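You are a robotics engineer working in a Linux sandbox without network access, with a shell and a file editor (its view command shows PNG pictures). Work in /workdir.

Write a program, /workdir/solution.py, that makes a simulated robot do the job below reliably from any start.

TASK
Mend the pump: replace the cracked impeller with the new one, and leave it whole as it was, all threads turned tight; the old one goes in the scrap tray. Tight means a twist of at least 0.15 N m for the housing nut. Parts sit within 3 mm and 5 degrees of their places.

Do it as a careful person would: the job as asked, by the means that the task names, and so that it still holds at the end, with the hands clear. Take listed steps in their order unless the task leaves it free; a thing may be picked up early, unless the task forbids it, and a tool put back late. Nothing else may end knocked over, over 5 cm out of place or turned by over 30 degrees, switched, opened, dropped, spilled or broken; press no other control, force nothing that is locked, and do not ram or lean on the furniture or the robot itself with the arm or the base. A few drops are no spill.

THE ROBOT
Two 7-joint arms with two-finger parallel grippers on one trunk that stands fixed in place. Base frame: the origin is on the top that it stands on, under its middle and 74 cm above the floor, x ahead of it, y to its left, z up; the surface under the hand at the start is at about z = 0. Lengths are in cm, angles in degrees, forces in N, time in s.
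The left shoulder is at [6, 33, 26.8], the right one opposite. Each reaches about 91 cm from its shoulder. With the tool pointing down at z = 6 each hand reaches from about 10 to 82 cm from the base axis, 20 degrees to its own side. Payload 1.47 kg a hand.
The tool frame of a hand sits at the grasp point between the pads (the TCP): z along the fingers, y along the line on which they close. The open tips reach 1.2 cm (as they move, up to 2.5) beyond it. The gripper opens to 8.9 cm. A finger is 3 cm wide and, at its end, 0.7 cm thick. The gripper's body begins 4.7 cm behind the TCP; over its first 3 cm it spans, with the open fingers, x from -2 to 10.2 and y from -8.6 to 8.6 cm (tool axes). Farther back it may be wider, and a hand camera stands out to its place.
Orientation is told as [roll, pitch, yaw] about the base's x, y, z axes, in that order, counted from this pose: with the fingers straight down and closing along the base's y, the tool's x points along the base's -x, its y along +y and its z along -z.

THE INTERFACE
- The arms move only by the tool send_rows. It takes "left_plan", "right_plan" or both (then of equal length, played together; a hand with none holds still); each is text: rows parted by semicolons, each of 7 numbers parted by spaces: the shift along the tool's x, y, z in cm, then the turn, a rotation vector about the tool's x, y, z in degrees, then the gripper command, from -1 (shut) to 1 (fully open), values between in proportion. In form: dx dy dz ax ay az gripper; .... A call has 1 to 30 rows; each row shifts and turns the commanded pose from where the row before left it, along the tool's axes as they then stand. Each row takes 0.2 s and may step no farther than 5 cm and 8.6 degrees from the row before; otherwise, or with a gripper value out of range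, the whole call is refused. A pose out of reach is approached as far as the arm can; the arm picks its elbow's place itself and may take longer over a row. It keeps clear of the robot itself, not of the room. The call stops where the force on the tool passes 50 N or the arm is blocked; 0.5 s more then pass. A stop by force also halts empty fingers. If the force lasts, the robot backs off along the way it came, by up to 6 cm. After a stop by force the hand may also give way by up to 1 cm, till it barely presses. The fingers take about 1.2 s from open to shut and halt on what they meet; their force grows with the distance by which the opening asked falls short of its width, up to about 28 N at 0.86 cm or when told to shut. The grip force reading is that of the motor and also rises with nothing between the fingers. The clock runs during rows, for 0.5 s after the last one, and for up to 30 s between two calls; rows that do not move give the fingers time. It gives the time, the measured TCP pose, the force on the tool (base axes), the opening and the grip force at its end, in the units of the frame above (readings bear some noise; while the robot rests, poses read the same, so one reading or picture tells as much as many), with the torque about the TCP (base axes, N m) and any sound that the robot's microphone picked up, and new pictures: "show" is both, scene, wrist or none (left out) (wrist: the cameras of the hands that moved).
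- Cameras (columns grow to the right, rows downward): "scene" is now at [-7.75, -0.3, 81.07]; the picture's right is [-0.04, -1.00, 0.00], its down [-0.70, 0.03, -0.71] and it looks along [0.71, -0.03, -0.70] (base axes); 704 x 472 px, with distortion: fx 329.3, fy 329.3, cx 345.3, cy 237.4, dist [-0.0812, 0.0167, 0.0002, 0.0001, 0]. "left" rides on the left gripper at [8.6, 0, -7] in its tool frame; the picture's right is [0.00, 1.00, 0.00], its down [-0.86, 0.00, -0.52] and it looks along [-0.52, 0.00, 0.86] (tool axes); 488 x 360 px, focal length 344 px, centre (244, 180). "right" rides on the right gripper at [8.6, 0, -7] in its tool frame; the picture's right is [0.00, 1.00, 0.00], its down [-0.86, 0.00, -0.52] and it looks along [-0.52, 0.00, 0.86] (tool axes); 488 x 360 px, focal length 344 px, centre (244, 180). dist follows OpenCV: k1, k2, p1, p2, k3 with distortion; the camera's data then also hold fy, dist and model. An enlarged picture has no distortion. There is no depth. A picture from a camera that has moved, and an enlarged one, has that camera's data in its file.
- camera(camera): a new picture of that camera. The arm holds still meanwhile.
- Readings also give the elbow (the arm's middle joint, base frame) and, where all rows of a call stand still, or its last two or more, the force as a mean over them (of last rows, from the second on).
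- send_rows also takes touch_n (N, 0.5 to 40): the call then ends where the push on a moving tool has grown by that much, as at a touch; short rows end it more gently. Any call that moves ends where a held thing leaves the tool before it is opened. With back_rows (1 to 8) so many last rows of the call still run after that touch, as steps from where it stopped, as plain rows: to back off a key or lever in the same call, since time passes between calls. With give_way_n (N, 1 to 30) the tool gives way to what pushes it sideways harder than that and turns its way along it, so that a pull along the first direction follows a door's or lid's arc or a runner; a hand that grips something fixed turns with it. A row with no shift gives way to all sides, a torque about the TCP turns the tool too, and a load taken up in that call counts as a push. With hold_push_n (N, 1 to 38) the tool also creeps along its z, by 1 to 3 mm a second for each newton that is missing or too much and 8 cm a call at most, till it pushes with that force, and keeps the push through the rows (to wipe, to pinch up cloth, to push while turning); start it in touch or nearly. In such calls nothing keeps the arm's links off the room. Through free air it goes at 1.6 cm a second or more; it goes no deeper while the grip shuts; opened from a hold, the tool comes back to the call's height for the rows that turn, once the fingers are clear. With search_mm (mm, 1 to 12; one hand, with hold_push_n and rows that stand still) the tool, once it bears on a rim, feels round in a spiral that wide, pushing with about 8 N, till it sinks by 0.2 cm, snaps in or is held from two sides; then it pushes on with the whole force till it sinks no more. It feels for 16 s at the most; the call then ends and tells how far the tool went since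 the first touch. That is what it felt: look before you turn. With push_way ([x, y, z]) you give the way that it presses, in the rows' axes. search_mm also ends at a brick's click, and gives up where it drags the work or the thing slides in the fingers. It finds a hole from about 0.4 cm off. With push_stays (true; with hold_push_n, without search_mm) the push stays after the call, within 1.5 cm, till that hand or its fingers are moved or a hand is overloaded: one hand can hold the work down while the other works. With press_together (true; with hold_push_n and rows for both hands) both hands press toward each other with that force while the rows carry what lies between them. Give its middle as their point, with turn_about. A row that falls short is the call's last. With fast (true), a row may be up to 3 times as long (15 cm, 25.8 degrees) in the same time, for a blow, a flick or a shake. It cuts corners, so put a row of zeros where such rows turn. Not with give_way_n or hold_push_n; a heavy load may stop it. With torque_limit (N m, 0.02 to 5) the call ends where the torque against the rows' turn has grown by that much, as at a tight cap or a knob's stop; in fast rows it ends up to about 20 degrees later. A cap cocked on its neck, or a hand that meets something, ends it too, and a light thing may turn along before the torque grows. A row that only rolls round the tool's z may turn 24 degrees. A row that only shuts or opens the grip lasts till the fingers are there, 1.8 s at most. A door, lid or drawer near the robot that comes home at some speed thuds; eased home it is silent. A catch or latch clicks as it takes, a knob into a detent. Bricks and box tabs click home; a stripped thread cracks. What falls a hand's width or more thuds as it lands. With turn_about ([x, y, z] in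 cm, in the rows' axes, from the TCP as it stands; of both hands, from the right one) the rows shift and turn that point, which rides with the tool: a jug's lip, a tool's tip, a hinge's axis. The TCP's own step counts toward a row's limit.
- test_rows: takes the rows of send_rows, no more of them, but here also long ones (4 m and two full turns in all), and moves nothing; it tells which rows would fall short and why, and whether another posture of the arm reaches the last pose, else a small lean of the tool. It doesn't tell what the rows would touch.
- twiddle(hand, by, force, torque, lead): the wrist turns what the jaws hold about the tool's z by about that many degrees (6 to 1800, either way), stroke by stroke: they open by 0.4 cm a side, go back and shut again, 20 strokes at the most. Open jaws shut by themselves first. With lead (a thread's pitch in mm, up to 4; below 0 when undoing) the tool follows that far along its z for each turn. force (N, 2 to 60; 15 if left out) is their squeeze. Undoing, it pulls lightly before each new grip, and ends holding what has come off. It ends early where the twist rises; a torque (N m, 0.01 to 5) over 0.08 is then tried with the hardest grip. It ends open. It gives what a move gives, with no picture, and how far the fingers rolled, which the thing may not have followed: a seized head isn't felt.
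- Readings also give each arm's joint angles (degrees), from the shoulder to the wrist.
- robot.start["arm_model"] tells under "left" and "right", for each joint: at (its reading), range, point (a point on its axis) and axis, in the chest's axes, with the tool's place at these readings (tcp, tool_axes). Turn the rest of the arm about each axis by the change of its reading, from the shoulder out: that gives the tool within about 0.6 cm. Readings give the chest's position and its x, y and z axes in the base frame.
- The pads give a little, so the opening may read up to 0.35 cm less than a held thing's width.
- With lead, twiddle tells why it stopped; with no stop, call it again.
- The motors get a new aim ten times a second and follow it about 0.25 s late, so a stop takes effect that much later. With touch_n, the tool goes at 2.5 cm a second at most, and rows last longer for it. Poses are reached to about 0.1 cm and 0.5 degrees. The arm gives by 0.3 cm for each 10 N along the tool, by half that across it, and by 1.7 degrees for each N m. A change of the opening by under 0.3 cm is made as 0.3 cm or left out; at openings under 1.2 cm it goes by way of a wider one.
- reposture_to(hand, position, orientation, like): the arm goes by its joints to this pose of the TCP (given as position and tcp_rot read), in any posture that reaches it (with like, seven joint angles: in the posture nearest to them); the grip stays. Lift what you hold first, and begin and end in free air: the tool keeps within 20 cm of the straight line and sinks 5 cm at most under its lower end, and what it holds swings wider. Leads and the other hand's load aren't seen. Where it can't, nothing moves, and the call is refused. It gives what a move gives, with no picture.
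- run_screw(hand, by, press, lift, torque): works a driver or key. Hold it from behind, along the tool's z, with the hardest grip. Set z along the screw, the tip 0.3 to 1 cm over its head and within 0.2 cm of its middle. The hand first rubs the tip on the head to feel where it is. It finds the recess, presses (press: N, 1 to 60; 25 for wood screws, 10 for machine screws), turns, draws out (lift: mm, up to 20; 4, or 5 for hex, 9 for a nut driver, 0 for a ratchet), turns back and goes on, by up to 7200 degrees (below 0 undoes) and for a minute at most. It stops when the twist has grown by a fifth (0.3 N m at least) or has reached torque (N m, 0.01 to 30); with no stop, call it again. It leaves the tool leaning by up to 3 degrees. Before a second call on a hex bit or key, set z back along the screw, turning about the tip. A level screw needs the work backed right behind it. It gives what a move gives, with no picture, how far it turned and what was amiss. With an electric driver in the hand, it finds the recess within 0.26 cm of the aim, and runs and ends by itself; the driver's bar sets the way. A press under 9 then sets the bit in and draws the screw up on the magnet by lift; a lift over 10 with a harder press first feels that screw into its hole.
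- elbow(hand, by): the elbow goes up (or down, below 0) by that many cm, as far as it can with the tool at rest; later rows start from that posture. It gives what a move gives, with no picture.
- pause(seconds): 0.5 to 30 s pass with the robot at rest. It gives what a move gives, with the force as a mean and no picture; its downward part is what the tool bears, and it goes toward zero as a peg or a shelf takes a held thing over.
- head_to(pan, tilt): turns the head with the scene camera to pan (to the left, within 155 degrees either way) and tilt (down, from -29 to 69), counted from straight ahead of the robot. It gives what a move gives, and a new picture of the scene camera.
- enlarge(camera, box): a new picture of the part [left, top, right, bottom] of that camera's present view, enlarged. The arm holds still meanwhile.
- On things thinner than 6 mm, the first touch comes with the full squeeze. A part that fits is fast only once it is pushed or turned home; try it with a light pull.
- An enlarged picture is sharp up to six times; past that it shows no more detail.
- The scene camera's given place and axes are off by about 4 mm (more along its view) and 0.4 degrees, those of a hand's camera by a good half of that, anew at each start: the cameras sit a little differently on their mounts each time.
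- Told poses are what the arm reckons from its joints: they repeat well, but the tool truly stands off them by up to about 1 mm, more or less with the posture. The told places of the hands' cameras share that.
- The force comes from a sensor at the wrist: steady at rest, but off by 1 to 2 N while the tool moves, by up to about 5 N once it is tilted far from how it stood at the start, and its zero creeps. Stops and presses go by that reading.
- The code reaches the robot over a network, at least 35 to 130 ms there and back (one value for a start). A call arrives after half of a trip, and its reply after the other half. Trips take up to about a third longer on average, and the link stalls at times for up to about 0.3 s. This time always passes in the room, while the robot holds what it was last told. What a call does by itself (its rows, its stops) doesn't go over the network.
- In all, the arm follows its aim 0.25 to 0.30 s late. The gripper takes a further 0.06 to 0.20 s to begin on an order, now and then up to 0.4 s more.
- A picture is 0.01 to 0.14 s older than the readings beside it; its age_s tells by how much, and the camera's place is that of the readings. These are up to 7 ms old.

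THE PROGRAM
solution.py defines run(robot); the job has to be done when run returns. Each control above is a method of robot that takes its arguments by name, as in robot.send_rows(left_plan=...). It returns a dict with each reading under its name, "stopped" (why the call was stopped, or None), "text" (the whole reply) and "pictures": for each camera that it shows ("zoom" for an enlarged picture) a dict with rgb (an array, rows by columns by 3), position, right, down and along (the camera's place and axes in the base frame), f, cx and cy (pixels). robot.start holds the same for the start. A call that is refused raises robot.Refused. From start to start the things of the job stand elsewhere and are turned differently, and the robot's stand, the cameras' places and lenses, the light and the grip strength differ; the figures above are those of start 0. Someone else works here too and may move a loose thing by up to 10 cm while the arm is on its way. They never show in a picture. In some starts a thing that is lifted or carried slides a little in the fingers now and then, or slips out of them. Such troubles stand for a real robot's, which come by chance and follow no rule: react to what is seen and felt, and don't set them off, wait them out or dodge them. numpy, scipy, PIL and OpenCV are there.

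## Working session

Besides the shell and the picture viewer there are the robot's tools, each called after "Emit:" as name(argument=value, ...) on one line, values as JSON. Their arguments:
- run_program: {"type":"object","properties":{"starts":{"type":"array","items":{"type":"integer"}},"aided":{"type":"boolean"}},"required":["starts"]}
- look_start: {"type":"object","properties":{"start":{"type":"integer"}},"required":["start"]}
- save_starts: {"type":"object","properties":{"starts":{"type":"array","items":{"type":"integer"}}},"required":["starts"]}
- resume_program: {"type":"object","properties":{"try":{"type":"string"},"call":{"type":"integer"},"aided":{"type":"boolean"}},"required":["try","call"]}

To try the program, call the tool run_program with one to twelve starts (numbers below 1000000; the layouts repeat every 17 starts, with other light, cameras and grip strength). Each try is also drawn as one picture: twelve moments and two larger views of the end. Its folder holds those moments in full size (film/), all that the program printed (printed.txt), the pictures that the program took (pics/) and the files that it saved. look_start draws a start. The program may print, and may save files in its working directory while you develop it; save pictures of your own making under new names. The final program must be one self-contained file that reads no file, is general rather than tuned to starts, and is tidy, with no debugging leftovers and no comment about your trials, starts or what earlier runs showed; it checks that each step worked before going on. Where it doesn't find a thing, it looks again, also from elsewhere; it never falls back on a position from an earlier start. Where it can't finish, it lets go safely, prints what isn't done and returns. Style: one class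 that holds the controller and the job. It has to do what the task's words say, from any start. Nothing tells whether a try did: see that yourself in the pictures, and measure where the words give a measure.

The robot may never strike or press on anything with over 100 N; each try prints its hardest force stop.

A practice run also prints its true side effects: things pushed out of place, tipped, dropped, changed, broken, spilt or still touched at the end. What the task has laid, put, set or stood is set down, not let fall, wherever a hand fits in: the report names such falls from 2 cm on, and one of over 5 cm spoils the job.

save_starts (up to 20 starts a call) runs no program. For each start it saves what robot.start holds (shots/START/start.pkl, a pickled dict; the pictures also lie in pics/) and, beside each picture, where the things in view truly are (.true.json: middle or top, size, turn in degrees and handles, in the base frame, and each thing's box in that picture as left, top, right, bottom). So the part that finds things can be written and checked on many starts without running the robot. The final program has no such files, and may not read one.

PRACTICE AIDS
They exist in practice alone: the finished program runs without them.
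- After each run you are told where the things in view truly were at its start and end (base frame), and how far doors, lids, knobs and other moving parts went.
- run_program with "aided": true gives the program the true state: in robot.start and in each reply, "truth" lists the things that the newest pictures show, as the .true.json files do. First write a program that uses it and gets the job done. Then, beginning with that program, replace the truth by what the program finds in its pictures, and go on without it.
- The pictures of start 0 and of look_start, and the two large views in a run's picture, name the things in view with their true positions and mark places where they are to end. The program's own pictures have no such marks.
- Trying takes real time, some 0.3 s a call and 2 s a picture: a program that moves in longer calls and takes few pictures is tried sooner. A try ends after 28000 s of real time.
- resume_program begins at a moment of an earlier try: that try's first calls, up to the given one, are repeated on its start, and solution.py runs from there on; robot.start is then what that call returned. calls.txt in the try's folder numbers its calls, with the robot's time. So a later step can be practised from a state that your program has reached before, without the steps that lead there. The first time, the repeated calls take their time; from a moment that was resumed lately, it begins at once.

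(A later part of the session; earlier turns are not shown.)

```bash
cd /workdir && ls && awk 'length>120' src/*.py | head; wc -l src/*.py; cat dev/build.py
```

```text
dev
pics
runs
shots
solution.py
src
start0
  260 src/geo.py
  974 src/job.py
  102 src/shapes.py
  231 src/vision.py
 1567 total
import sys, base64, zlib, argparse
p = argparse.ArgumentParser(); p.add_argument('--final', action='store_true'); p.add_argument('--ck'); p.add_argument('--first', type=int, default=0); p.add_argument('--last', type=int, default=99); p.add_argument('--extra'); p.add_argument('--watch', default='')
a = p.parse_args()
s = ''.join(open(f'/workdir/src/{f}.py').read() for f in ('geo', 'shapes', 'vision', 'job'))
if not a.final:
    s += '\nRESUME = %r\nFIRST, LAST = %d, %d\nWATCH = %r\n' % (base64.b64encode(zlib.compress(open(a.ck, 'rb').read())).decode() if a.ck else None, a.first, a.last, a.watch.split())
    s += open('/workdir/dev/shim.py').read()
    if a.extra: s += open(a.extra).read()
compile(s, 'solution.py', 'exec')
open('/workdir/solution.py', 'w').write(s)
```

```bash
cd /workdir && cat src/geo.py && diff /tmp/src_v8/job.py src/job.py
```

```text
"""Mends the pump: nuts and housing off, impeller swapped, housing and nuts back on.

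Lengths are in cm and angles in degrees. A pose, of a hand or of a part, is
[x, y, z, yaw, lean about x, lean about y]; a hand's yaw counts whole turns.
A part's pose is that of the middle of its foot.
"""
from functools import partial
from itertools import product

import cv2
import numpy as np
from scipy.spatial.transform import Rotation

SIDE = {'left': 1, 'right': -1}
UP = np.array([0., 0., 1.])
FLIP = np.diag([-1., 1., -1.])      # the tool's axes at yaw 0, fingers down
ALL, LEVEL, FLAT = [0, 1, 2, 3, 4, 5], [0, 1, 2, 3], [0, 1, 3]     # the free terms of a fit
TRAVEL, PARKED = 20., 33.           # heights of the TCP: over the kit, over everything
OPEN_PLACE = (32., 0.)              # ahead of the trunk, where either hand can turn freely
TUCKED = [10, -49, -39, 130, -29, 92, 35]       # joint angles of a parked arm that leave the most room
ROLL = 145                          # how far the wrist rolls to either side of its middle
MAP_MIDDLE, MAP_HALF, CELL = (45., 0.), 65., .5
SEEN, SURE = .72, .93               # shares of confirmed edges: one that will do, one that leaves no doubt
ASKEW, TOPPLED, OVERTURNED = 10, 50, 130        # tilts of a part
ATTEMPTS = 12


# ---------------------------------------------------------------- geometry

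def turn(vector):
    return Rotation.from_rotvec(vector, degrees=True).as_matrix()


def heading(angle):
    return np.stack([np.cos(np.radians(angle)), np.sin(np.radians(angle))], -1)


def bearing(vector):
    return np.degrees(np.arctan2(vector[1], vector[0]))


def nearest(angle, to, period=360.):
    """The angle, shifted by whole periods to lie nearest to another."""
    return angle - period * np.round((angle - to) / period)


def apart(a, b):
    return float(np.hypot(a[0] - b[0], a[1] - b[1]))


def pose_at(place, z, yaw=0., lean=(0., 0.)):
    return np.array([place[0], place[1], z, yaw, lean[0], lean[1]], float)


def raised(pose, by):
    return pose + [0, 0, by, 0, 0, 0]


def backed(pose, by):
    """The pose moved along its own upward axis."""
    return pose + np.r_[by * axes(pose)[:, 2], 0, 0, 0]


def axes(pose):
    return turn([pose[4], pose[5], 0]) @ turn([0, 0, pose[3]])


def tilt(pose):
    return float(np.hypot(pose[4], pose[5]))


def pose_of(place, rotation, yaw_near=0.):
    hinge = np.cross(UP, rotation[:, 2])
    sine = np.linalg.norm(hinge)
    lean = (hinge / sine if sine > 1e-9 else np.array([1., 0, 0])) \
        * np.degrees(np.arctan2(sine, rotation[2, 2]))
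    yaw = bearing(turn(lean).T @ rotation[:, 0])
    return pose_at(place, place[2], nearest(yaw, yaw_near), lean)


def compose(a, b):
    """Pose b, given in the frame of pose a, in the frame that a is given in."""
    return pose_of(a[:3] + axes(a) @ b[:3], axes(a) @ axes(b), a[3] + b[3])


def inverse(pose):
    return pose_of(-pose[:3] @ axes(pose), axes(pose).T, -pose[3])


def flipped(pose, height):
    """The pose of a thing of that height, turned upside down in its place."""
    return compose(pose, pose_at((0, 0), height, 0, (180, 0)))


def finger_reach(width):
    """How far the finger tips stand beyond the TCP at this opening."""
    return float(np.interp(width, [0, 2.2, 3.6, 5.3, 6.7, 8.9], [2.47, 2.56, 2.49, 2.27, 1.98, 1.29]))


def shoulder(hand):
    return np.array([6., 33. * SIDE[hand], 26.8])


def middle_yaw(hand, place):
    """The yaw that puts the wrist's roll in the middle of its range at this place."""
    return bearing(place[:2] - shoulder(hand)[:2]) + 180 * SIDE[hand]


def wound(hand, pose):
    """The pose with its yaw brought into the wrist's range."""
    return pose_at(pose, pose[2], nearest(pose[3], middle_yaw(hand, pose)), pose[4:])


def carried_to(hand, pose, place, z):
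    """An upright pose at that place with about the same roll of the wrist."""
    roll = np.clip(pose[3] - middle_yaw(hand, pose), -ROLL, ROLL)
    return pose_at(place, z, middle_yaw(hand, place) + roll)


def parking(hand, pose):
    """Where the hand waits, beside the work area."""
    return carried_to(hand, pose, shoulder(hand)[:2] + 30 * heading(50 * SIDE[hand]), PARKED)


def swung(pose, vector, about):
    """The pose turned by a rotation vector about a point."""
    rotation = turn(vector)
    return pose_of(about[:3] + rotation @ (pose[:3] - about[:3]), rotation @ axes(pose), pose[3] + vector[2])


def leaned(hand, pose, by, about):
    """The pose leaned toward the shoulder, about a point."""
    return swung(pose, [*(-by * heading(middle_yaw(hand, pose) - 90)), 0], about)


def wrist(hand, pose):
    """Where the forearm ends."""
    axis, out = axes(pose)[:, 2], np.r_[-heading(middle_yaw(hand, pose)), 0]
    aside = out - axis * (axis @ out)
    return pose[:3] + 24.7 * axis - 7.6 * aside / np.linalg.norm(aside)


def stretch(hand, pose):
    """How far the wrist lies beyond an easy reach; the arm gives out at about 4."""
    return np.linalg.norm(wrist(hand, pose) - shoulder(hand)) - 60


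def strain(hand, pose):
    """How awkward the pose is for the arm: 0 is easy, 10 or more is at its limit."""
    near = 30 - apart(pose, shoulder(hand))
    twist = abs(pose[3] - middle_yaw(hand, pose)) - ROLL
    camera = pose[:3] + axes(pose) @ [-9, 0, 8]
    cramp = 24 - min(apart(camera, post) for post in (*map(shoulder, SIDE), (0, 0)))
    return np.maximum([stretch(hand, pose), near, twist, cramp], 0) ** 2 @ [1 / 2, 1 / 8, 1 / 40, 1 / 16]


def lofted(hand, pose):
    """The pose drawn back to the height for travel, and leaned as far as the arm needs to reach that."""
    rise = max(0, TRAVEL - pose[2])
    pose = backed(pose, rise / axes(pose)[2, 2]) if tilt(pose) < 45 else raised(pose, rise + 3 * (rise > 0))
    while stretch(hand, pose) > 2 and tilt(pose) < 40:
        pose = leaned(hand, pose, 3, pose[:3])
    return pose


def place_strain(hand, place):
    """How awkward it is for the arm to reach down to the place."""
    return min(strain(hand, pose_at(place, 14, middle_yaw(hand, place) + roll)) for roll in (-90, 0, 90))


def line(start, end, step, degrees=8.3):
    change = end - start
    angle = np.linalg.norm(change[3:]) * (1 + max(0, tilt(start) - 5, tilt(end) - 5) / 200)
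    count = int(np.ceil(max(1, np.linalg.norm(change[:3]) / step, angle / degrees)))
    return [start + change * (k + 1) / count for k in range(count)]


def arc(hand, start, end, step):
    """Poses from start to end along a bow round the shoulder."""
    ends = [[apart(pose, shoulder(hand)), bearing(pose[:2] - shoulder(hand)[:2])] for pose in (start, end)]
    swing = np.radians(abs(ends[1][1] - ends[0][1])) * max(ends[0][0], ends[1][0])
    length = np.linalg.norm([swing, ends[1][0] - ends[0][0], end[2] - start[2]])
    count = max(len(line(start, end, step)), int(np.ceil(length / step)))
    return [np.r_[shoulder(hand)[:2] + radius * heading(angle), pose[2:]] for (radius, angle), pose
            in zip(np.linspace(*ends, count + 1)[1:], np.linspace(start, end, count + 1)[1:])]


def route(hand, start, goal, step):
    """Poses from start to goal that pass over the kit and end slowly."""
    near, poses = backed(goal, .3), [start]
    if apart(start, goal) > 2 or abs(start[3] - goal[3]) > 20:
        up, over = lofted(hand, start), lofted(hand, near)
        poses += line(start, up, step)
        if abs(up[2] - over[2]) > 8:
            low = min(up, over, key=lambda pose: pose[2])
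            inward = max(0, apart(low, shoulder(hand)) - 50) * heading(middle_yaw(hand, low))
            poses += arc(hand, up, pose_at(low[:2] + inward, max(up[2], over[2]), low[3]), step)
        poses += arc(hand, poses[-1], over, step)
    return poses[1:] + line(poses[-1], near, step) + [goal, goal]


def thinned(poses, count):
    """No more than that many of the poses: the corners of their path and an even spread."""
    poses = np.array(poses)
    while len(poses) > count:
        steps, skips = (np.linalg.norm((poses[k:] - poses[:-k]) * [1, 1, 1, .3, .3, .3], axis=1) for k in (1, 2))
        poses = np.delete(poses, 1 + np.argmin(steps[1:] + steps[:-1] - .97 * skips), 0)
    return poses


def rows_text(poses, width):
    """The rows that lead through the poses, from the first on, with this opening."""
    rows = []
    for start, end in zip(poses, poses[1:]):
        tool = axes(start) @ FLIP
        spin = Rotation.from_matrix(tool.T @ axes(end) @ FLIP).as_rotvec(degrees=True)
        rows.append([*((end[:3] - start[:3]) @ tool), *spin, np.clip(width / 4.45 - 1, -1, 1)])
    return ';'.join(' '.join('%.4f' % number for number in row) for row in rows)


def hand_points(width):
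    """Points on the underside of the hand, in the frame of its pose."""
    half = width / 2
    finger = [(x, side * y, z) for side in (1, -1) for x, y, z in
              [(x, y, -finger_reach(width)) for x in (-1, 1) for y in (half, half + .8)]
              + [(x, y, z) for x in (-1.5, 1.5) for y, z in ((half + 1.5, 0), (half + 4.2, 3.5))]]
    body = [(x, y, z) for x in (-11, -7, -3, 2) for y in (-4.5, 0, 4.5) for z in (4.7, 9)]
    neck = [(*(5 * heading(angle)), z) for angle in range(0, 360, 60) for z in (11, 16, 21)]
    return np.array(finger + body + neck, float)


def finger_track(width):
    """Points that the finger tips pass as the hand comes in, in the frame of its pose."""
    return np.array(list(product((-1, 1), np.array([-1, 1]) * (width / 2 + .4), np.arange(-2, 3.5, .4))))


def extent_of(shape):
    return max(np.abs(outline).max() for outline, _, _ in shape)


def lowest(shape, pose):
    """The height of the shape's lowest point."""
    up = axes(pose)[2]
    return pose[2] + min((outline @ up[:2]).min() + min(bottom * up[2], top * up[2]) for outline, bottom, top in shape)


def gaps(shape, pose, points):
    """About how far each point lies outside the shape; below 0 inside."""
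    local = (points - pose[:3]) @ axes(pose)
    return np.min([(local @ normals.T - limits).max(1) for normals, limits in map(faces, shape)], 0)


def faces(prism):
    outline, bottom, top = prism
    side = np.roll(outline, -1, 0) - outline
    normals = side[:, ::-1] * [1, -1] / np.linalg.norm(side, axis=1, keepdims=True)
    return (np.vstack([np.c_[normals, np.zeros(len(side))], UP, -UP]),
            np.r_[(normals * outline).sum(1), top, -bottom])


186a187
>         blocked = self.room_at(finger_track(opening) @ axes(goal).T + goal[:3], name) < 0
188c189
<         return tight.sum() + strain(self.hand, goal) + tilt(goal) / 10 + 4 * snags
---
>         return tight.sum() + min(5 * blocked.sum(), 15) + strain(self.hand, goal) + tilt(goal) / 10 + 4 * snags
```

```bash
cd /workdir && sed -n 1,480p src/job.py
```

```text
# ---------------------------------------------------------------- the controller and the job

class PumpMender:
    """A step that has to be taken again raises LookupError; one that can't be done, RuntimeError."""

    def __init__(self, robot):
        self.robot, self.state = robot, dict(robot.start)
        self.aim, self.opening, self.lens, self.mount = {}, {}, {}, {}
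        for hand, side in SIDE.items():
            place, roll = np.array(self.state[hand + '_position']), self.state[hand + '_joint angles'][6]
            self.aim[hand] = self.measured(hand, middle_yaw(hand, place) + side * roll)
            self.opening[hand] = self.state[hand + '_width']
            self.lens[hand] = view_of(robot.start['pictures'][hand]), self.aim[hand]
        self.hand = None            # the hand in the work area; the other is parked
        self.worker = None          # the hand that works on the pump
        self.held = None            # the name of what the hand holds
        self.grasp = None           # its pose in the hand's frame
        self.lying = {}             # where the loose things were last seen
        self.fitted = {'old impeller', 'housing', *NUTS}
        self.stud = dict(zip(NUTS, STUDS))
        self.idle_twist = 0.        # the torque that the open hand reads
        self.snags = []             # poses that a hand did not get to
        self.failures = 0           # of the present step
        self.grid = ground(MAP_MIDDLE, BOARD_TOP, MAP_HALF, CELL)
        self.board_room = self.free_room = self.scene = None

    # ---- moving

    def call(self, control, **arguments):
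        reply = getattr(self.robot, control)(**arguments)
        self.state.update(reply)
        return reply

    def measured(self, hand, yaw_near=None):
        rotation = Rotation.from_euler('xyz', self.state[hand + '_tcp_rot'], degrees=True).as_matrix()
        return pose_of(np.array(self.state[hand + '_position'], float), rotation,
                       self.aim[hand][3] if yaw_near is None else yaw_near)

    def reading(self, name):
        return np.array(self.state[self.hand + '_' + name])

    @property
    def pose(self):
        return self.aim[self.hand]

    @property
    def veer(self):
        """A turn of the preferred yaw, so that each attempt comes from another side."""
        return (0, -55, 55, -110, 110, -165, 165)[self.failures % 7]

    @property
    def held_pose(self):
        return compose(self.measured(self.hand), self.grasp)

    def send(self, poses, **options):
        """Leads the hand through the poses; tells whether it got to the last."""
        hand = self.hand
        for first in range(0, len(poses), 30):
            part = [self.pose, *poses[first:first + 30]]
            reply = self.call('send_rows', **{hand + '_plan': rows_text(part, self.opening[hand])}, **options)
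            short = bool(reply['stopped']) or 'out of reach' in reply['text']
            self.aim[hand] = self.measured(hand, part[len(part) // 2][3]) if short else part[-1]
            if self.held and self.reading('width') < .6 * kind(self.held)['width']:
                at, pump = self.held_pose, self.lying['pump']
                z = pump[2] + NUT_SEAT if apart(at, pump) < 5.5 else self.ground_at(at)
                self.lose(self.held, pose_at(at, z, at[3]), 'slipped out of the fingers')
            if short:
                return False
        return True

    def lose(self, name, pose, how):
        """Notes that the part is no longer where it was taken to be."""
        self.held, self.lying[name] = None, pose
        self.fitted.discard(name)
        raise LookupError('the %s %s' % (name, how))

    def move(self, goal, step=3., **options):
        return self.send(line(self.pose, goal, step), **options)

    def push(self, rise):
        """A small step up or down that gives way to what pushes the hand sideways; gives the upward force."""
        self.move(self.pose + [*(.015 * self.reading('wrist_force')[:2]), rise, 0, 0, 0], .15)
        return self.reading('wrist_force')[2]

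    def roll_to(self, yaw, degrees=23.9, **options):
        return self.send(line(self.pose, pose_at(self.pose, self.pose[2], yaw, self.pose[4:]), 1, degrees), **options)

    def grip(self, width):
        self.opening[self.hand] = width
        self.send([self.pose])
        return float(self.reading('width'))

    def reaches(self, poses):
        plan = {self.hand + '_plan': rows_text(thinned([self.pose, *poses], 31), self.opening[self.hand])}
        return 'short' not in self.robot.test_rows(**plan)['text']

    def way_to(self, goal):
        """Poses that lead to the goal: straight, by a place with room to turn, or after rolling the camera
        out of the way. None if there are none."""
        hand, here, step = self.hand, self.pose, 3. if self.held else 4.5
        before, after = (carried_to(hand, pose, OPEN_PLACE, TRAVEL + 5) for pose in (here, goal))
        ways = [route(hand, here, goal, step),
                route(hand, here, before, step) + line(before, after, step) + route(hand, after, goal, step)]
        if here[2] > 15:
            unrolled = pose_at(here, here[2], middle_yaw(hand, here), here[4:])
            ways.append(line(here, unrolled, step) + route(hand, unrolled, goal, step))
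        return next(filter(self.reaches, ways), None)

    def anchor(self):
        """Takes the free hand to be where it reads, so that the next move makes up for the difference."""
        self.aim[self.hand] = self.pose + .7 * (self.measured(self.hand) - self.pose)

    def try_go(self, goal):
        """Takes the hand to the goal, feeling its way down; tells whether it got there."""
        poses = self.way_to(goal) or []
        high = max((k + 1 for k, pose in enumerate(poses) if pose[2] > TRAVEL - .1), default=0)
        if poses and self.send(poses[:high]) and self.send(poses[high:], touch_n=12):
            self.anchor()
            return True
        self.snags.append(goal)
        return False

    def go(self, goal):
        if not self.try_go(goal):
            raise LookupError('the %s hand did not get through' % self.hand)

    def park(self):
        if self.hand:
            self.go(parking(self.hand, self.pose))

    def tuck(self, hand):
        """Parks the hand by the arm's joints, in the posture that leaves the most room."""
        place = parking(hand, self.aim[hand])[:3]
        yaw = float(middle_yaw(hand, place))
        self.call('reposture_to', hand=hand, position=place.tolist(), orientation=[0, 0, yaw % 360], like=TUCKED)
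        self.aim[hand] = self.measured(hand, yaw)

    def get_free(self):
        """Gives the arm a new posture if no rows lead away from this one, and before every third attempt."""
        if not self.hand or self.held in self.fitted:
            return
        if not self.way_to(parking(self.hand, self.pose)):
            self.move(raised(lofted(self.hand, self.pose), 6), touch_n=12)
        elif self.failures % 3 == 0:
            self.park()
        else:
            return
        if self.pose[2] > TRAVEL - 3:
            self.tuck(self.hand)

    def use(self, hand):
        if hand != self.hand:
            self.park()
            self.hand = hand
            # The right shoulder bulges to one side, toward a pump that stands near it.
            if hand == 'left' and apart(self.lying['pump'], shoulder('right')) < 36 \
                    and self.state['right_joint angles'][0] < -10:
                self.tuck('right')
        if hand not in self.mount:
            self.calibrate()

    # ---- choosing places

    def on_map(self, layer, points):
        cells = np.round((np.asarray(points)[..., :2] - self.grid[0, 0, :2]) / CELL).astype(int)
        return layer[tuple(np.moveaxis(np.clip(cells, 0, len(layer) - 1), -1, 0))]

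    def ground_at(self, points):
        return np.where(self.on_map(self.board_room, points) > 0, BOARD_TOP, 0.)

    def room_at(self, points, but):
        """How far the points are from all known things but one; over the pump, its finer shape counts."""
        over = points[:, 2].min() > PLATE_TOP
        return np.min([np.full(len(points), 50.)]
                      + [gaps(self.shape_of(name) if over else kind(name)['bulk'], pose, points)
                         for name, pose in self.lying.items() if name != but], 0)

    def cost(self, goal, name, shut=False):
        """How badly the hand fits there when it is shut, or opened for the named thing."""
        opening = 0 if shut else kind(name, self.lying.get(name))['opening']
        points = np.vstack([hand_points(opening) @ axes(goal).T + goal[:3],
                            wrist(self.hand, goal) + 7 * np.vstack([np.eye(3), -np.eye(3)])])
        margin = np.interp(points[:, 2], [0, 4, 11, 14, 27, 28], [2, 5, 5, 2, 2, 0])
        tight = 3 * np.maximum(1.2 - self.room_at(points, name), 0) ** 2 \
            + np.maximum(margin - self.on_map(self.free_room, points), 0) / 4 \
            + np.maximum(self.ground_at(points) + .1 - points[:, 2], 0) * 10
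        blocked = self.room_at(finger_track(opening) @ axes(goal).T + goal[:3], name) < 0
        snags = sum(np.linalg.norm((goal - snag) / [8, 8, 8, 30, 12, 12]) < 1 for snag in self.snags)
        return tight.sum() + min(5 * blocked.sum(), 15) + strain(self.hand, goal) + tilt(goal) / 10 + 4 * snags

    def choose(self, goals, name, yaw=None, extra=0., shut=False):
        """The best of the goals that the hand can reach, or None. It prefers that yaw, else the present one."""
        goals = [wound(self.hand, goal) for goal in goals]
        yaw = (self.pose[3] if yaw is None else yaw) + self.veer
        costs = np.array([self.cost(goal, name, shut) + abs(goal[3] - yaw) / 300 for goal in goals])
        ranked = [goals[k] for k in np.argsort(costs + extra) if costs[k] < 25 + 2 * self.failures]
        return next((goal for goal in ranked[:10] + ranked[10:100:6] if self.way_to(goal)), None)

    def hands_for(self, place):
        """The hands that might reach the place, the fitter first."""
        if self.held:
            return [self.hand]
        costs = {hand: place_strain(hand, place) + 3 * (hand != self.worker) for hand in SIDE}
        return [hand for hand in sorted(SIDE, key=costs.get) if costs[hand] < min(costs.values()) + 40]

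    def free_spots(self, name):
        """A few places where the part can stand: on the board or, second best, on the table beside it."""
        radius, cells = kind(name)['radius'], self.grid[::4, ::4].reshape(-1, 3)
        inset = self.on_map(self.board_room, cells)
        cells = np.c_[cells[:, :2], self.ground_at(cells)][
            (abs(inset) > min(radius, 3.5) + 1.5) & (inset > -10) & (cells[:, 0] > 14 + radius)
            & (self.on_map(self.free_room, cells) > radius + 1)]
        room = self.room_at(cells + [0, 0, .3], name) - radius
        if 'tray' in self.lying:
            room[gaps(TRAY, self.lying['tray'], cells + UP) < 0] = 0
        costs = [np.maximum(5 - gap, 0) ** 2 / 2 + apart(cell, self.lying['pump']) / 5 + 5 * (cell[2] == 0)
                 + sum(place_strain(hand, cell) for hand in (self.hand, self.worker))
                 for cell, gap in zip(cells, room)]
        spots = []
        for k in np.argsort(costs):
            if room[k] > 1 and all(apart(cells[k], spot) > 5 for spot in spots):
                spots.append(cells[k])
        return spots[:6]

    # ---- looking

    def hand_view(self, picture):
        return view_of(picture, self.mount.get(self.hand, np.zeros(6)),
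                       [(fingers(self.reading('width')), self.measured(self.hand))])

    def look(self, middle, radius):
        """An enlarged view from the hand's camera of what lies within the radius of a point."""
        pose, (lens, taken_at) = self.measured(self.hand), self.lens[self.hand]
        point = axes(taken_at) @ ((middle - pose[:3]) @ axes(pose)) + taken_at[:3]
        return self.hand_view(self.enlarge(self.hand, lens, point, radius))

    def look_at(self, name, guess, radius):
        """A view of where the thing may be, which knows what stands in the way."""
        part = kind(name)
        view = self.look(middle_of(name, guess), part['radius'] + radius)
        if self.held and name != self.held:
            view['covers'].append((kind(self.held)['shape'], self.held_pose))
        if name == 'pump':
            view['covers'] += [(kind(other)['bulk'], self.seat_pose(other))
                               for other in self.fitted if 'impeller' in other]
        elif name != 'tray' and 'tray' in self.lying:
            view['covers'].append((TRAY_BULK[1:], self.lying['tray']))
        return view

    def enlarge(self, camera, view, point, radius):
        size = np.array(view['rgb'].shape[1::-1]) / 2
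        half = size * np.clip(view['f'] * radius / np.linalg.norm(point - view['eye']) / size[1], 1 / 6, 1)
        middle = np.clip(project(view, point), half, 2 * size - half)
        box = [int(round(edge)) for edge in (*(middle - half), *(middle + half))]
        return self.call('enlarge', camera=camera, box=box)['pictures']['zoom']

    def shape_of(self, name):
        if name != 'pump':
            return kind(name)['shape']
        parts = [part for part in sorted(self.fitted) if 'impeller' not in part]
        return BARE_PUMP + [prism for part in parts for prism in shifted(kind(part)['shape'], *self.seat(part))]

    def seat(self, name):
        return (self.stud[name], NUT_SEAT) if name in NUTS else (np.zeros(2), PLATE_TOP)

    def seat_pose(self, name):
        return compose(self.lying['pump'], pose_at(*self.seat(name)))

    def match(self, view, name, guesses, radius, swing=360, free=FLAT, likely=lambda pose: True):
        """The pose of the named thing near one of the guesses, and the share of its edges that confirm it."""
        shape, part = self.shape_of(name), kind(name)
        step, extent = 20 / min(part['radius'], 5), radius + part['radius']
        count = min(swing, part['period'] / 2) // step
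        found = []
        for guess in guesses:
            poses = [guess + [0, 0, 0, yaw, 0, 0] for yaw in np.arange(-count, count + 1) * step]
            cell = .06 if extent < 5 else .1 if extent < 12 else .16
            found += [item for item in best_matches(view, shape, poses, radius, cell)[:3] if likely(item[1])]
        best = guesses[0], 0.
        for _, pose in sorted(found, key=lambda item: -item[0])[:30]:
            pose, quality, _ = fit([view], shape, pose, free)
            if quality > best[1] and likely(pose):
                best = pose, quality
            if best[1] > SURE:
                break
        return best

    def survey(self):
        """Maps the board and the free table round it from the head's camera."""
        self.park()
        for head in (None, (0, 60), (0, 42), (35, 55), (-35, 55)):
            reply = self.call('head_to', pan=head[0], tilt=head[1]) if head else self.call('camera', camera='scene')
            self.scene = view_of(reply['pictures']['scene'])
            hue, saturation, value = seen = colours(self.scene, self.grid)
            green = patches(morphed(coloured('board', *seen), cv2.MORPH_OPEN, 3))
            if green and green[0].sum() * CELL ** 2 > 700:
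                break
        else:
            raise RuntimeError("the kit's board is not in sight")
        board = morphed(hull(green[0]), cv2.MORPH_DILATE, 3)
        rim = morphed(board, cv2.MORPH_DILATE, 17) & ~board & (value > 0)
        table = (np.abs(hue - np.median(hue[rim])) < 9) & (saturation > .65 * np.median(saturation[rim]))
        free = morphed(table | morphed(board, cv2.MORPH_DILATE, 5), cv2.MORPH_CLOSE, 3)
        for patch in patches(~free):
            free |= patch & (patch.sum() * CELL ** 2 < 100)
        free = next(patch for patch in patches(free) if patch[board].any())
        self.board_room = room_within(board) - room_within(~board)
        self.free_room = room_within(free | (self.grid[..., 0] < 14))

    def sightings(self, view, name):
        """Places where the view shows the thing's colour in about its size, the likeliest first."""
        fine = ground(MAP_MIDDLE, BOARD_TOP + 1, MAP_HALF, CELL / 2)
        seen = colours(view, fine)
        mask = coloured(name, *seen) & ~coloured('board', *seen)
        mask &= (self.on_map(self.board_room, fine) > (0 if name == 'pump' else -25)) \
            & (self.on_map(self.free_room, fine) > 0) & (fine[..., 0] > 2)
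        mask = morphed(morphed(mask, cv2.MORPH_CLOSE, 3), cv2.MORPH_OPEN, 7 if name == 'pump' else 3)
        area, found = np.pi * kind(name)['radius'] ** 2, []
        for patch in patches(mask):
            share = patch.sum() * (CELL / 2) ** 2 / area
            if .04 < share < 4:
                found.append((abs(np.log(share)), fine[patch].mean(0)))
        return [place for _, place in sorted(found, key=lambda item: item[0])]

    def spot_from_head(self, name):
        """Finds the pump or the tray in the head's camera; tells whether it did."""
        for place in self.sightings(self.scene, name)[:3]:
            view = view_of(self.enlarge('scene', self.scene, place, 15))
            pose, quality = self.match(view, name, [pose_at(place, BOARD_TOP)], 7)
            if quality > .35:
                self.lying[name] = pose
                return True
        return False

    def find_pump(self):
        self.survey()
        if not self.spot_from_head('pump'):
            self.call('head_to', pan=self.veer / 5, tilt=55)
            raise LookupError('the pump is not in sight')

    def calibrate(self):
        """Finds how the hand's camera truly sits, from views of the pump all round."""
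        views, poses = [], []
        self.opening[self.hand] = 8.9
        turns = np.linspace(-135, 135, 6) + middle_yaw(self.hand, self.lying['pump'])
        for k, yaw in enumerate(turns if self.pose[3] < turns.mean() else turns[::-1]):
            pump = self.lying['pump']
            if self.try_go(pose_at(pump[:2] + 2.5 * heading(yaw + 90 * (k % 3 - 1)), TRAVEL + 3 * (k % 2), yaw)):
                view = self.look_at('pump', pump, 0)
                pose, quality = self.match(view, 'pump', [pump], 3, 12)
                if quality > .4:
                    views, poses, self.lying['pump'] = views + [view], poses + [pose], pose
        if len(views) > 2:
            pose, quality, mount = fit(views, self.shape_of('pump'), np.mean(poses, 0), FLAT,
                                       (.5, .3, .15, .08, .05), calibrate=True)
            if quality > .6:
                self.lying['pump'], self.mount[self.hand] = pose, mount
                return
        self.find_pump()
        raise LookupError('the views of the pump do not agree')

    def see_pump(self, yaw):
        """Measures the pump from above, looking past what the hand holds."""
        for radius, height in ((2, 22), (12, 27), (2, 22)):
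            pump = self.lying['pump']
            self.go(pose_at(pump[:2] + 3 * heading(yaw), height, yaw))
            pose, quality = self.match(self.look_at('pump', pump, radius - 2), 'pump', [pump], radius, 4 * radius)
            if .35 < quality <= .6 and apart(pose, pump) < .3:
                return
            if quality > .6:
                self.lying['pump'] = pose
                if radius == 2:
                    return
        self.find_pump()
        raise LookupError('the pump is not where it was seen')

    def see_held(self):
        """Measures how the part sits in the fingers."""
        name, hand, guess = self.held, self.measured(self.hand), self.held_pose
        view = self.look_at(name, guess, 1.2)
        pose, quality = self.match(view, name, [raised(guess, by) for by in (0, -.5, .5)], .8, 10, ALL,
                                   partial(between_fingers, name, hand))
        if np.linalg.norm(pose[4:] - hand[4:]) < 2.5:
            pose = fit([view], kind(name)['shape'], np.r_[pose[:4], hand[4:]], LEVEL)[0]
        if quality > .6:
            self.grasp = compose(inverse(hand), pose)

    def see_fitted(self, name):
        """How high over its seat the part is seen; None if it is not on or just over it."""
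        seat = self.seat_pose(name)
        view = self.look_at(name, seat, 1.5)
        pose, quality = self.match(view, name, [raised(seat, by) for by in (0, .6, 1.2, 1.9)], .6, free=ALL)
        if quality > .6 and apart(pose, seat) < .6 and tilt(pose) < 10:
            ray = backed(pose, kind(name)['height'])[:3] - view['eye']
            return float(pose[2] - seat[2] + ray[2] * (ray[:2] @ (seat - pose)[:2]) / (ray[:2] @ ray[:2] + 10))
        return None

    def restings(self, name, guess, eye):
        """The poses in which the part can lie, on the ground or on the kit, where the eye sees the guess."""
        part, ray, pump = kind(name), middle_of(name, guess) - eye, self.lying['pump']
        grounds = set(self.ground_at(guess[:2] + 3 * heading(np.arange(0, 360, 90))))
        levels = [(z, pump, np.inf) for z in grounds] + [(pump[2] + 2, pump, 12)] \
            + [(pump[2] + z, pump, 5 + part['radius']) for z in (PLATE_TOP, 8.3, NUT_SEAT)] \
            + [(self.lying[other][2] + .4, self.lying[other], 9) for other in {'tray'} & set(self.lying)]
        for (level, centre, extent), angle in product(levels, part['tilts']):
            for way in np.linspace(0, 360, 1 + int(16 * np.sin(np.radians(angle))), endpoint=False):
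                pose = pose_at((0, 0), 0, way + 90, angle * heading(way))
                z = level + middle_of(name, pose)[2] - lowest(part['shape'], pose)
                middle = eye + ray * (z - eye[2]) / ray[2]
                if apart(middle, centre) < extent:
                    yield pose + [*(middle - middle_of(name, pose)), 0, 0, 0]

    def could_be(self, name, view, pose):
        """Whether the view shows the thing's colour at that pose, clear of the pump and the other parts."""
        part, middle = kind(name), middle_of(name, pose)
        for other in {*NUTS, 'old impeller'} - {name} if name in NUTS else ():
            at = self.seat_pose(other) if other in self.fitted & {*NUTS} else self.lying.get(other)
            if at is not None and apart(*project(view, [middle, middle_of(other, at)])) \
                    < (kind(other)['radius'] + .1) * view['f'] / np.linalg.norm(middle - view['eye']):
                return False
        patch = ground(middle, middle[2], .6 * part['radius'], .12 * part['radius'])
        shown = coloured(name, *colours(view, patch), mirroring=True).ravel() & ~hidden(view, patch.reshape(-1, 3))
        return shown.mean() > .25 and gaps(PUMP_CORE, self.lying['pump'], middle[None])[0] > part['height'] / 2 - .8

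    def match_lying(self, name, guess, radius):
        """The pose of a loose thing near the guess, and the share of its edges that confirm it."""
        view = self.look_at(name, guess, radius + .5)
        free = FLAT if name in (*NUTS, 'tray') else ALL     # a nut's knurls would confirm almost any lean
        stands = name == 'housing' and radius < 4 and tilt(guess) < 2 and guess[2] < BOARD_TOP + .3

        def likely(pose):
            return radius <= 1 and np.linalg.norm((pose - guess)[:3]) < .4 or self.could_be(name, view, pose)

        best = self.match(view, name, [guess], radius, 360, FLAT if stands else free, likely)
        if name == 'tray' or radius > 6 or best[1] > (SURE if name in NUTS else .82):
            return best
        other = self.match(view, name, list(self.restings(name, guess, view['eye'])), radius, 360, free, likely)
        return other if other[1] > best[1] + .02 else best

    def see_lying(self, name, guess, radius):
        """Measures a loose thing near the guess; tells whether it is there."""
        pose, quality = self.match_lying(name, guess, radius)
        strayed = name in self.lying and np.linalg.norm((pose - self.lying[name])[:3]) > .5
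        if quality < min(kind(name)['proof'], 1 if strayed else SEEN):
            return False
        self.lying[name] = pose
        return True

    def inspect(self, name, guess, radius, avoid=None):
        """Takes a hand's camera over the guess to look for the thing within the radius; if need be, from
        a second side, away from the yaw of the first."""
        yaws = range(0, 360, 30) if avoid is None else avoid + np.arange(120, 241, 30)
        for hand in self.hands_for(guess):
            self.use(hand)
            goals = [leaned(hand, pose_at(guess, z, yaw), by, guess[:3])
                     for z, yaw, by in product((guess[2] + 12 + radius, PARKED), yaws, (-15, 0, 15, 30))]
            goal = self.choose(goals, name, extra=[goal[2] / 6 for goal in goals])
            if goal is not None:
                if not self.held:
                    self.opening[hand] = 8.9
                self.go(goal)
                return self.see_lying(name, guess, radius) \
                    or avoid is None and self.inspect(name, guess, radius, goal[3])
        return False

    def guesses(self, view, name):
        """Upright poses on the ground where the view may show the thing."""
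        poses = [pose_at(place, self.ground_at(place)) for place in self.sightings(view, name)]
        return [pose for pose in poses if self.could_be(name, view, pose)][:5]

    def look_round(self, name, last):
        """Looks for the thing to all sides from over the pump, first toward where it was."""
        pump, radius = self.lying['pump'], 2 + kind(name)['radius'] / 2
        for yaw in bearing(last[:2] - pump[:2]) + self.veer + np.array([0, 60, -60, 120, -120, 180]):
            self.use(self.hand if self.held else self.worker)
            if self.try_go(wound(self.hand, pose_at(pump, 28, yaw))):
                view = self.hand_view(self.call('camera', camera=self.hand)['pictures'][self.hand])
                found = [self.match_lying(name, guess, radius) for guess in self.guesses(view, name)]
                found.sort(key=lambda item: -item[1])
                if any(quality > .7 and self.inspect(name, pose, 2) for pose, quality in found):
```

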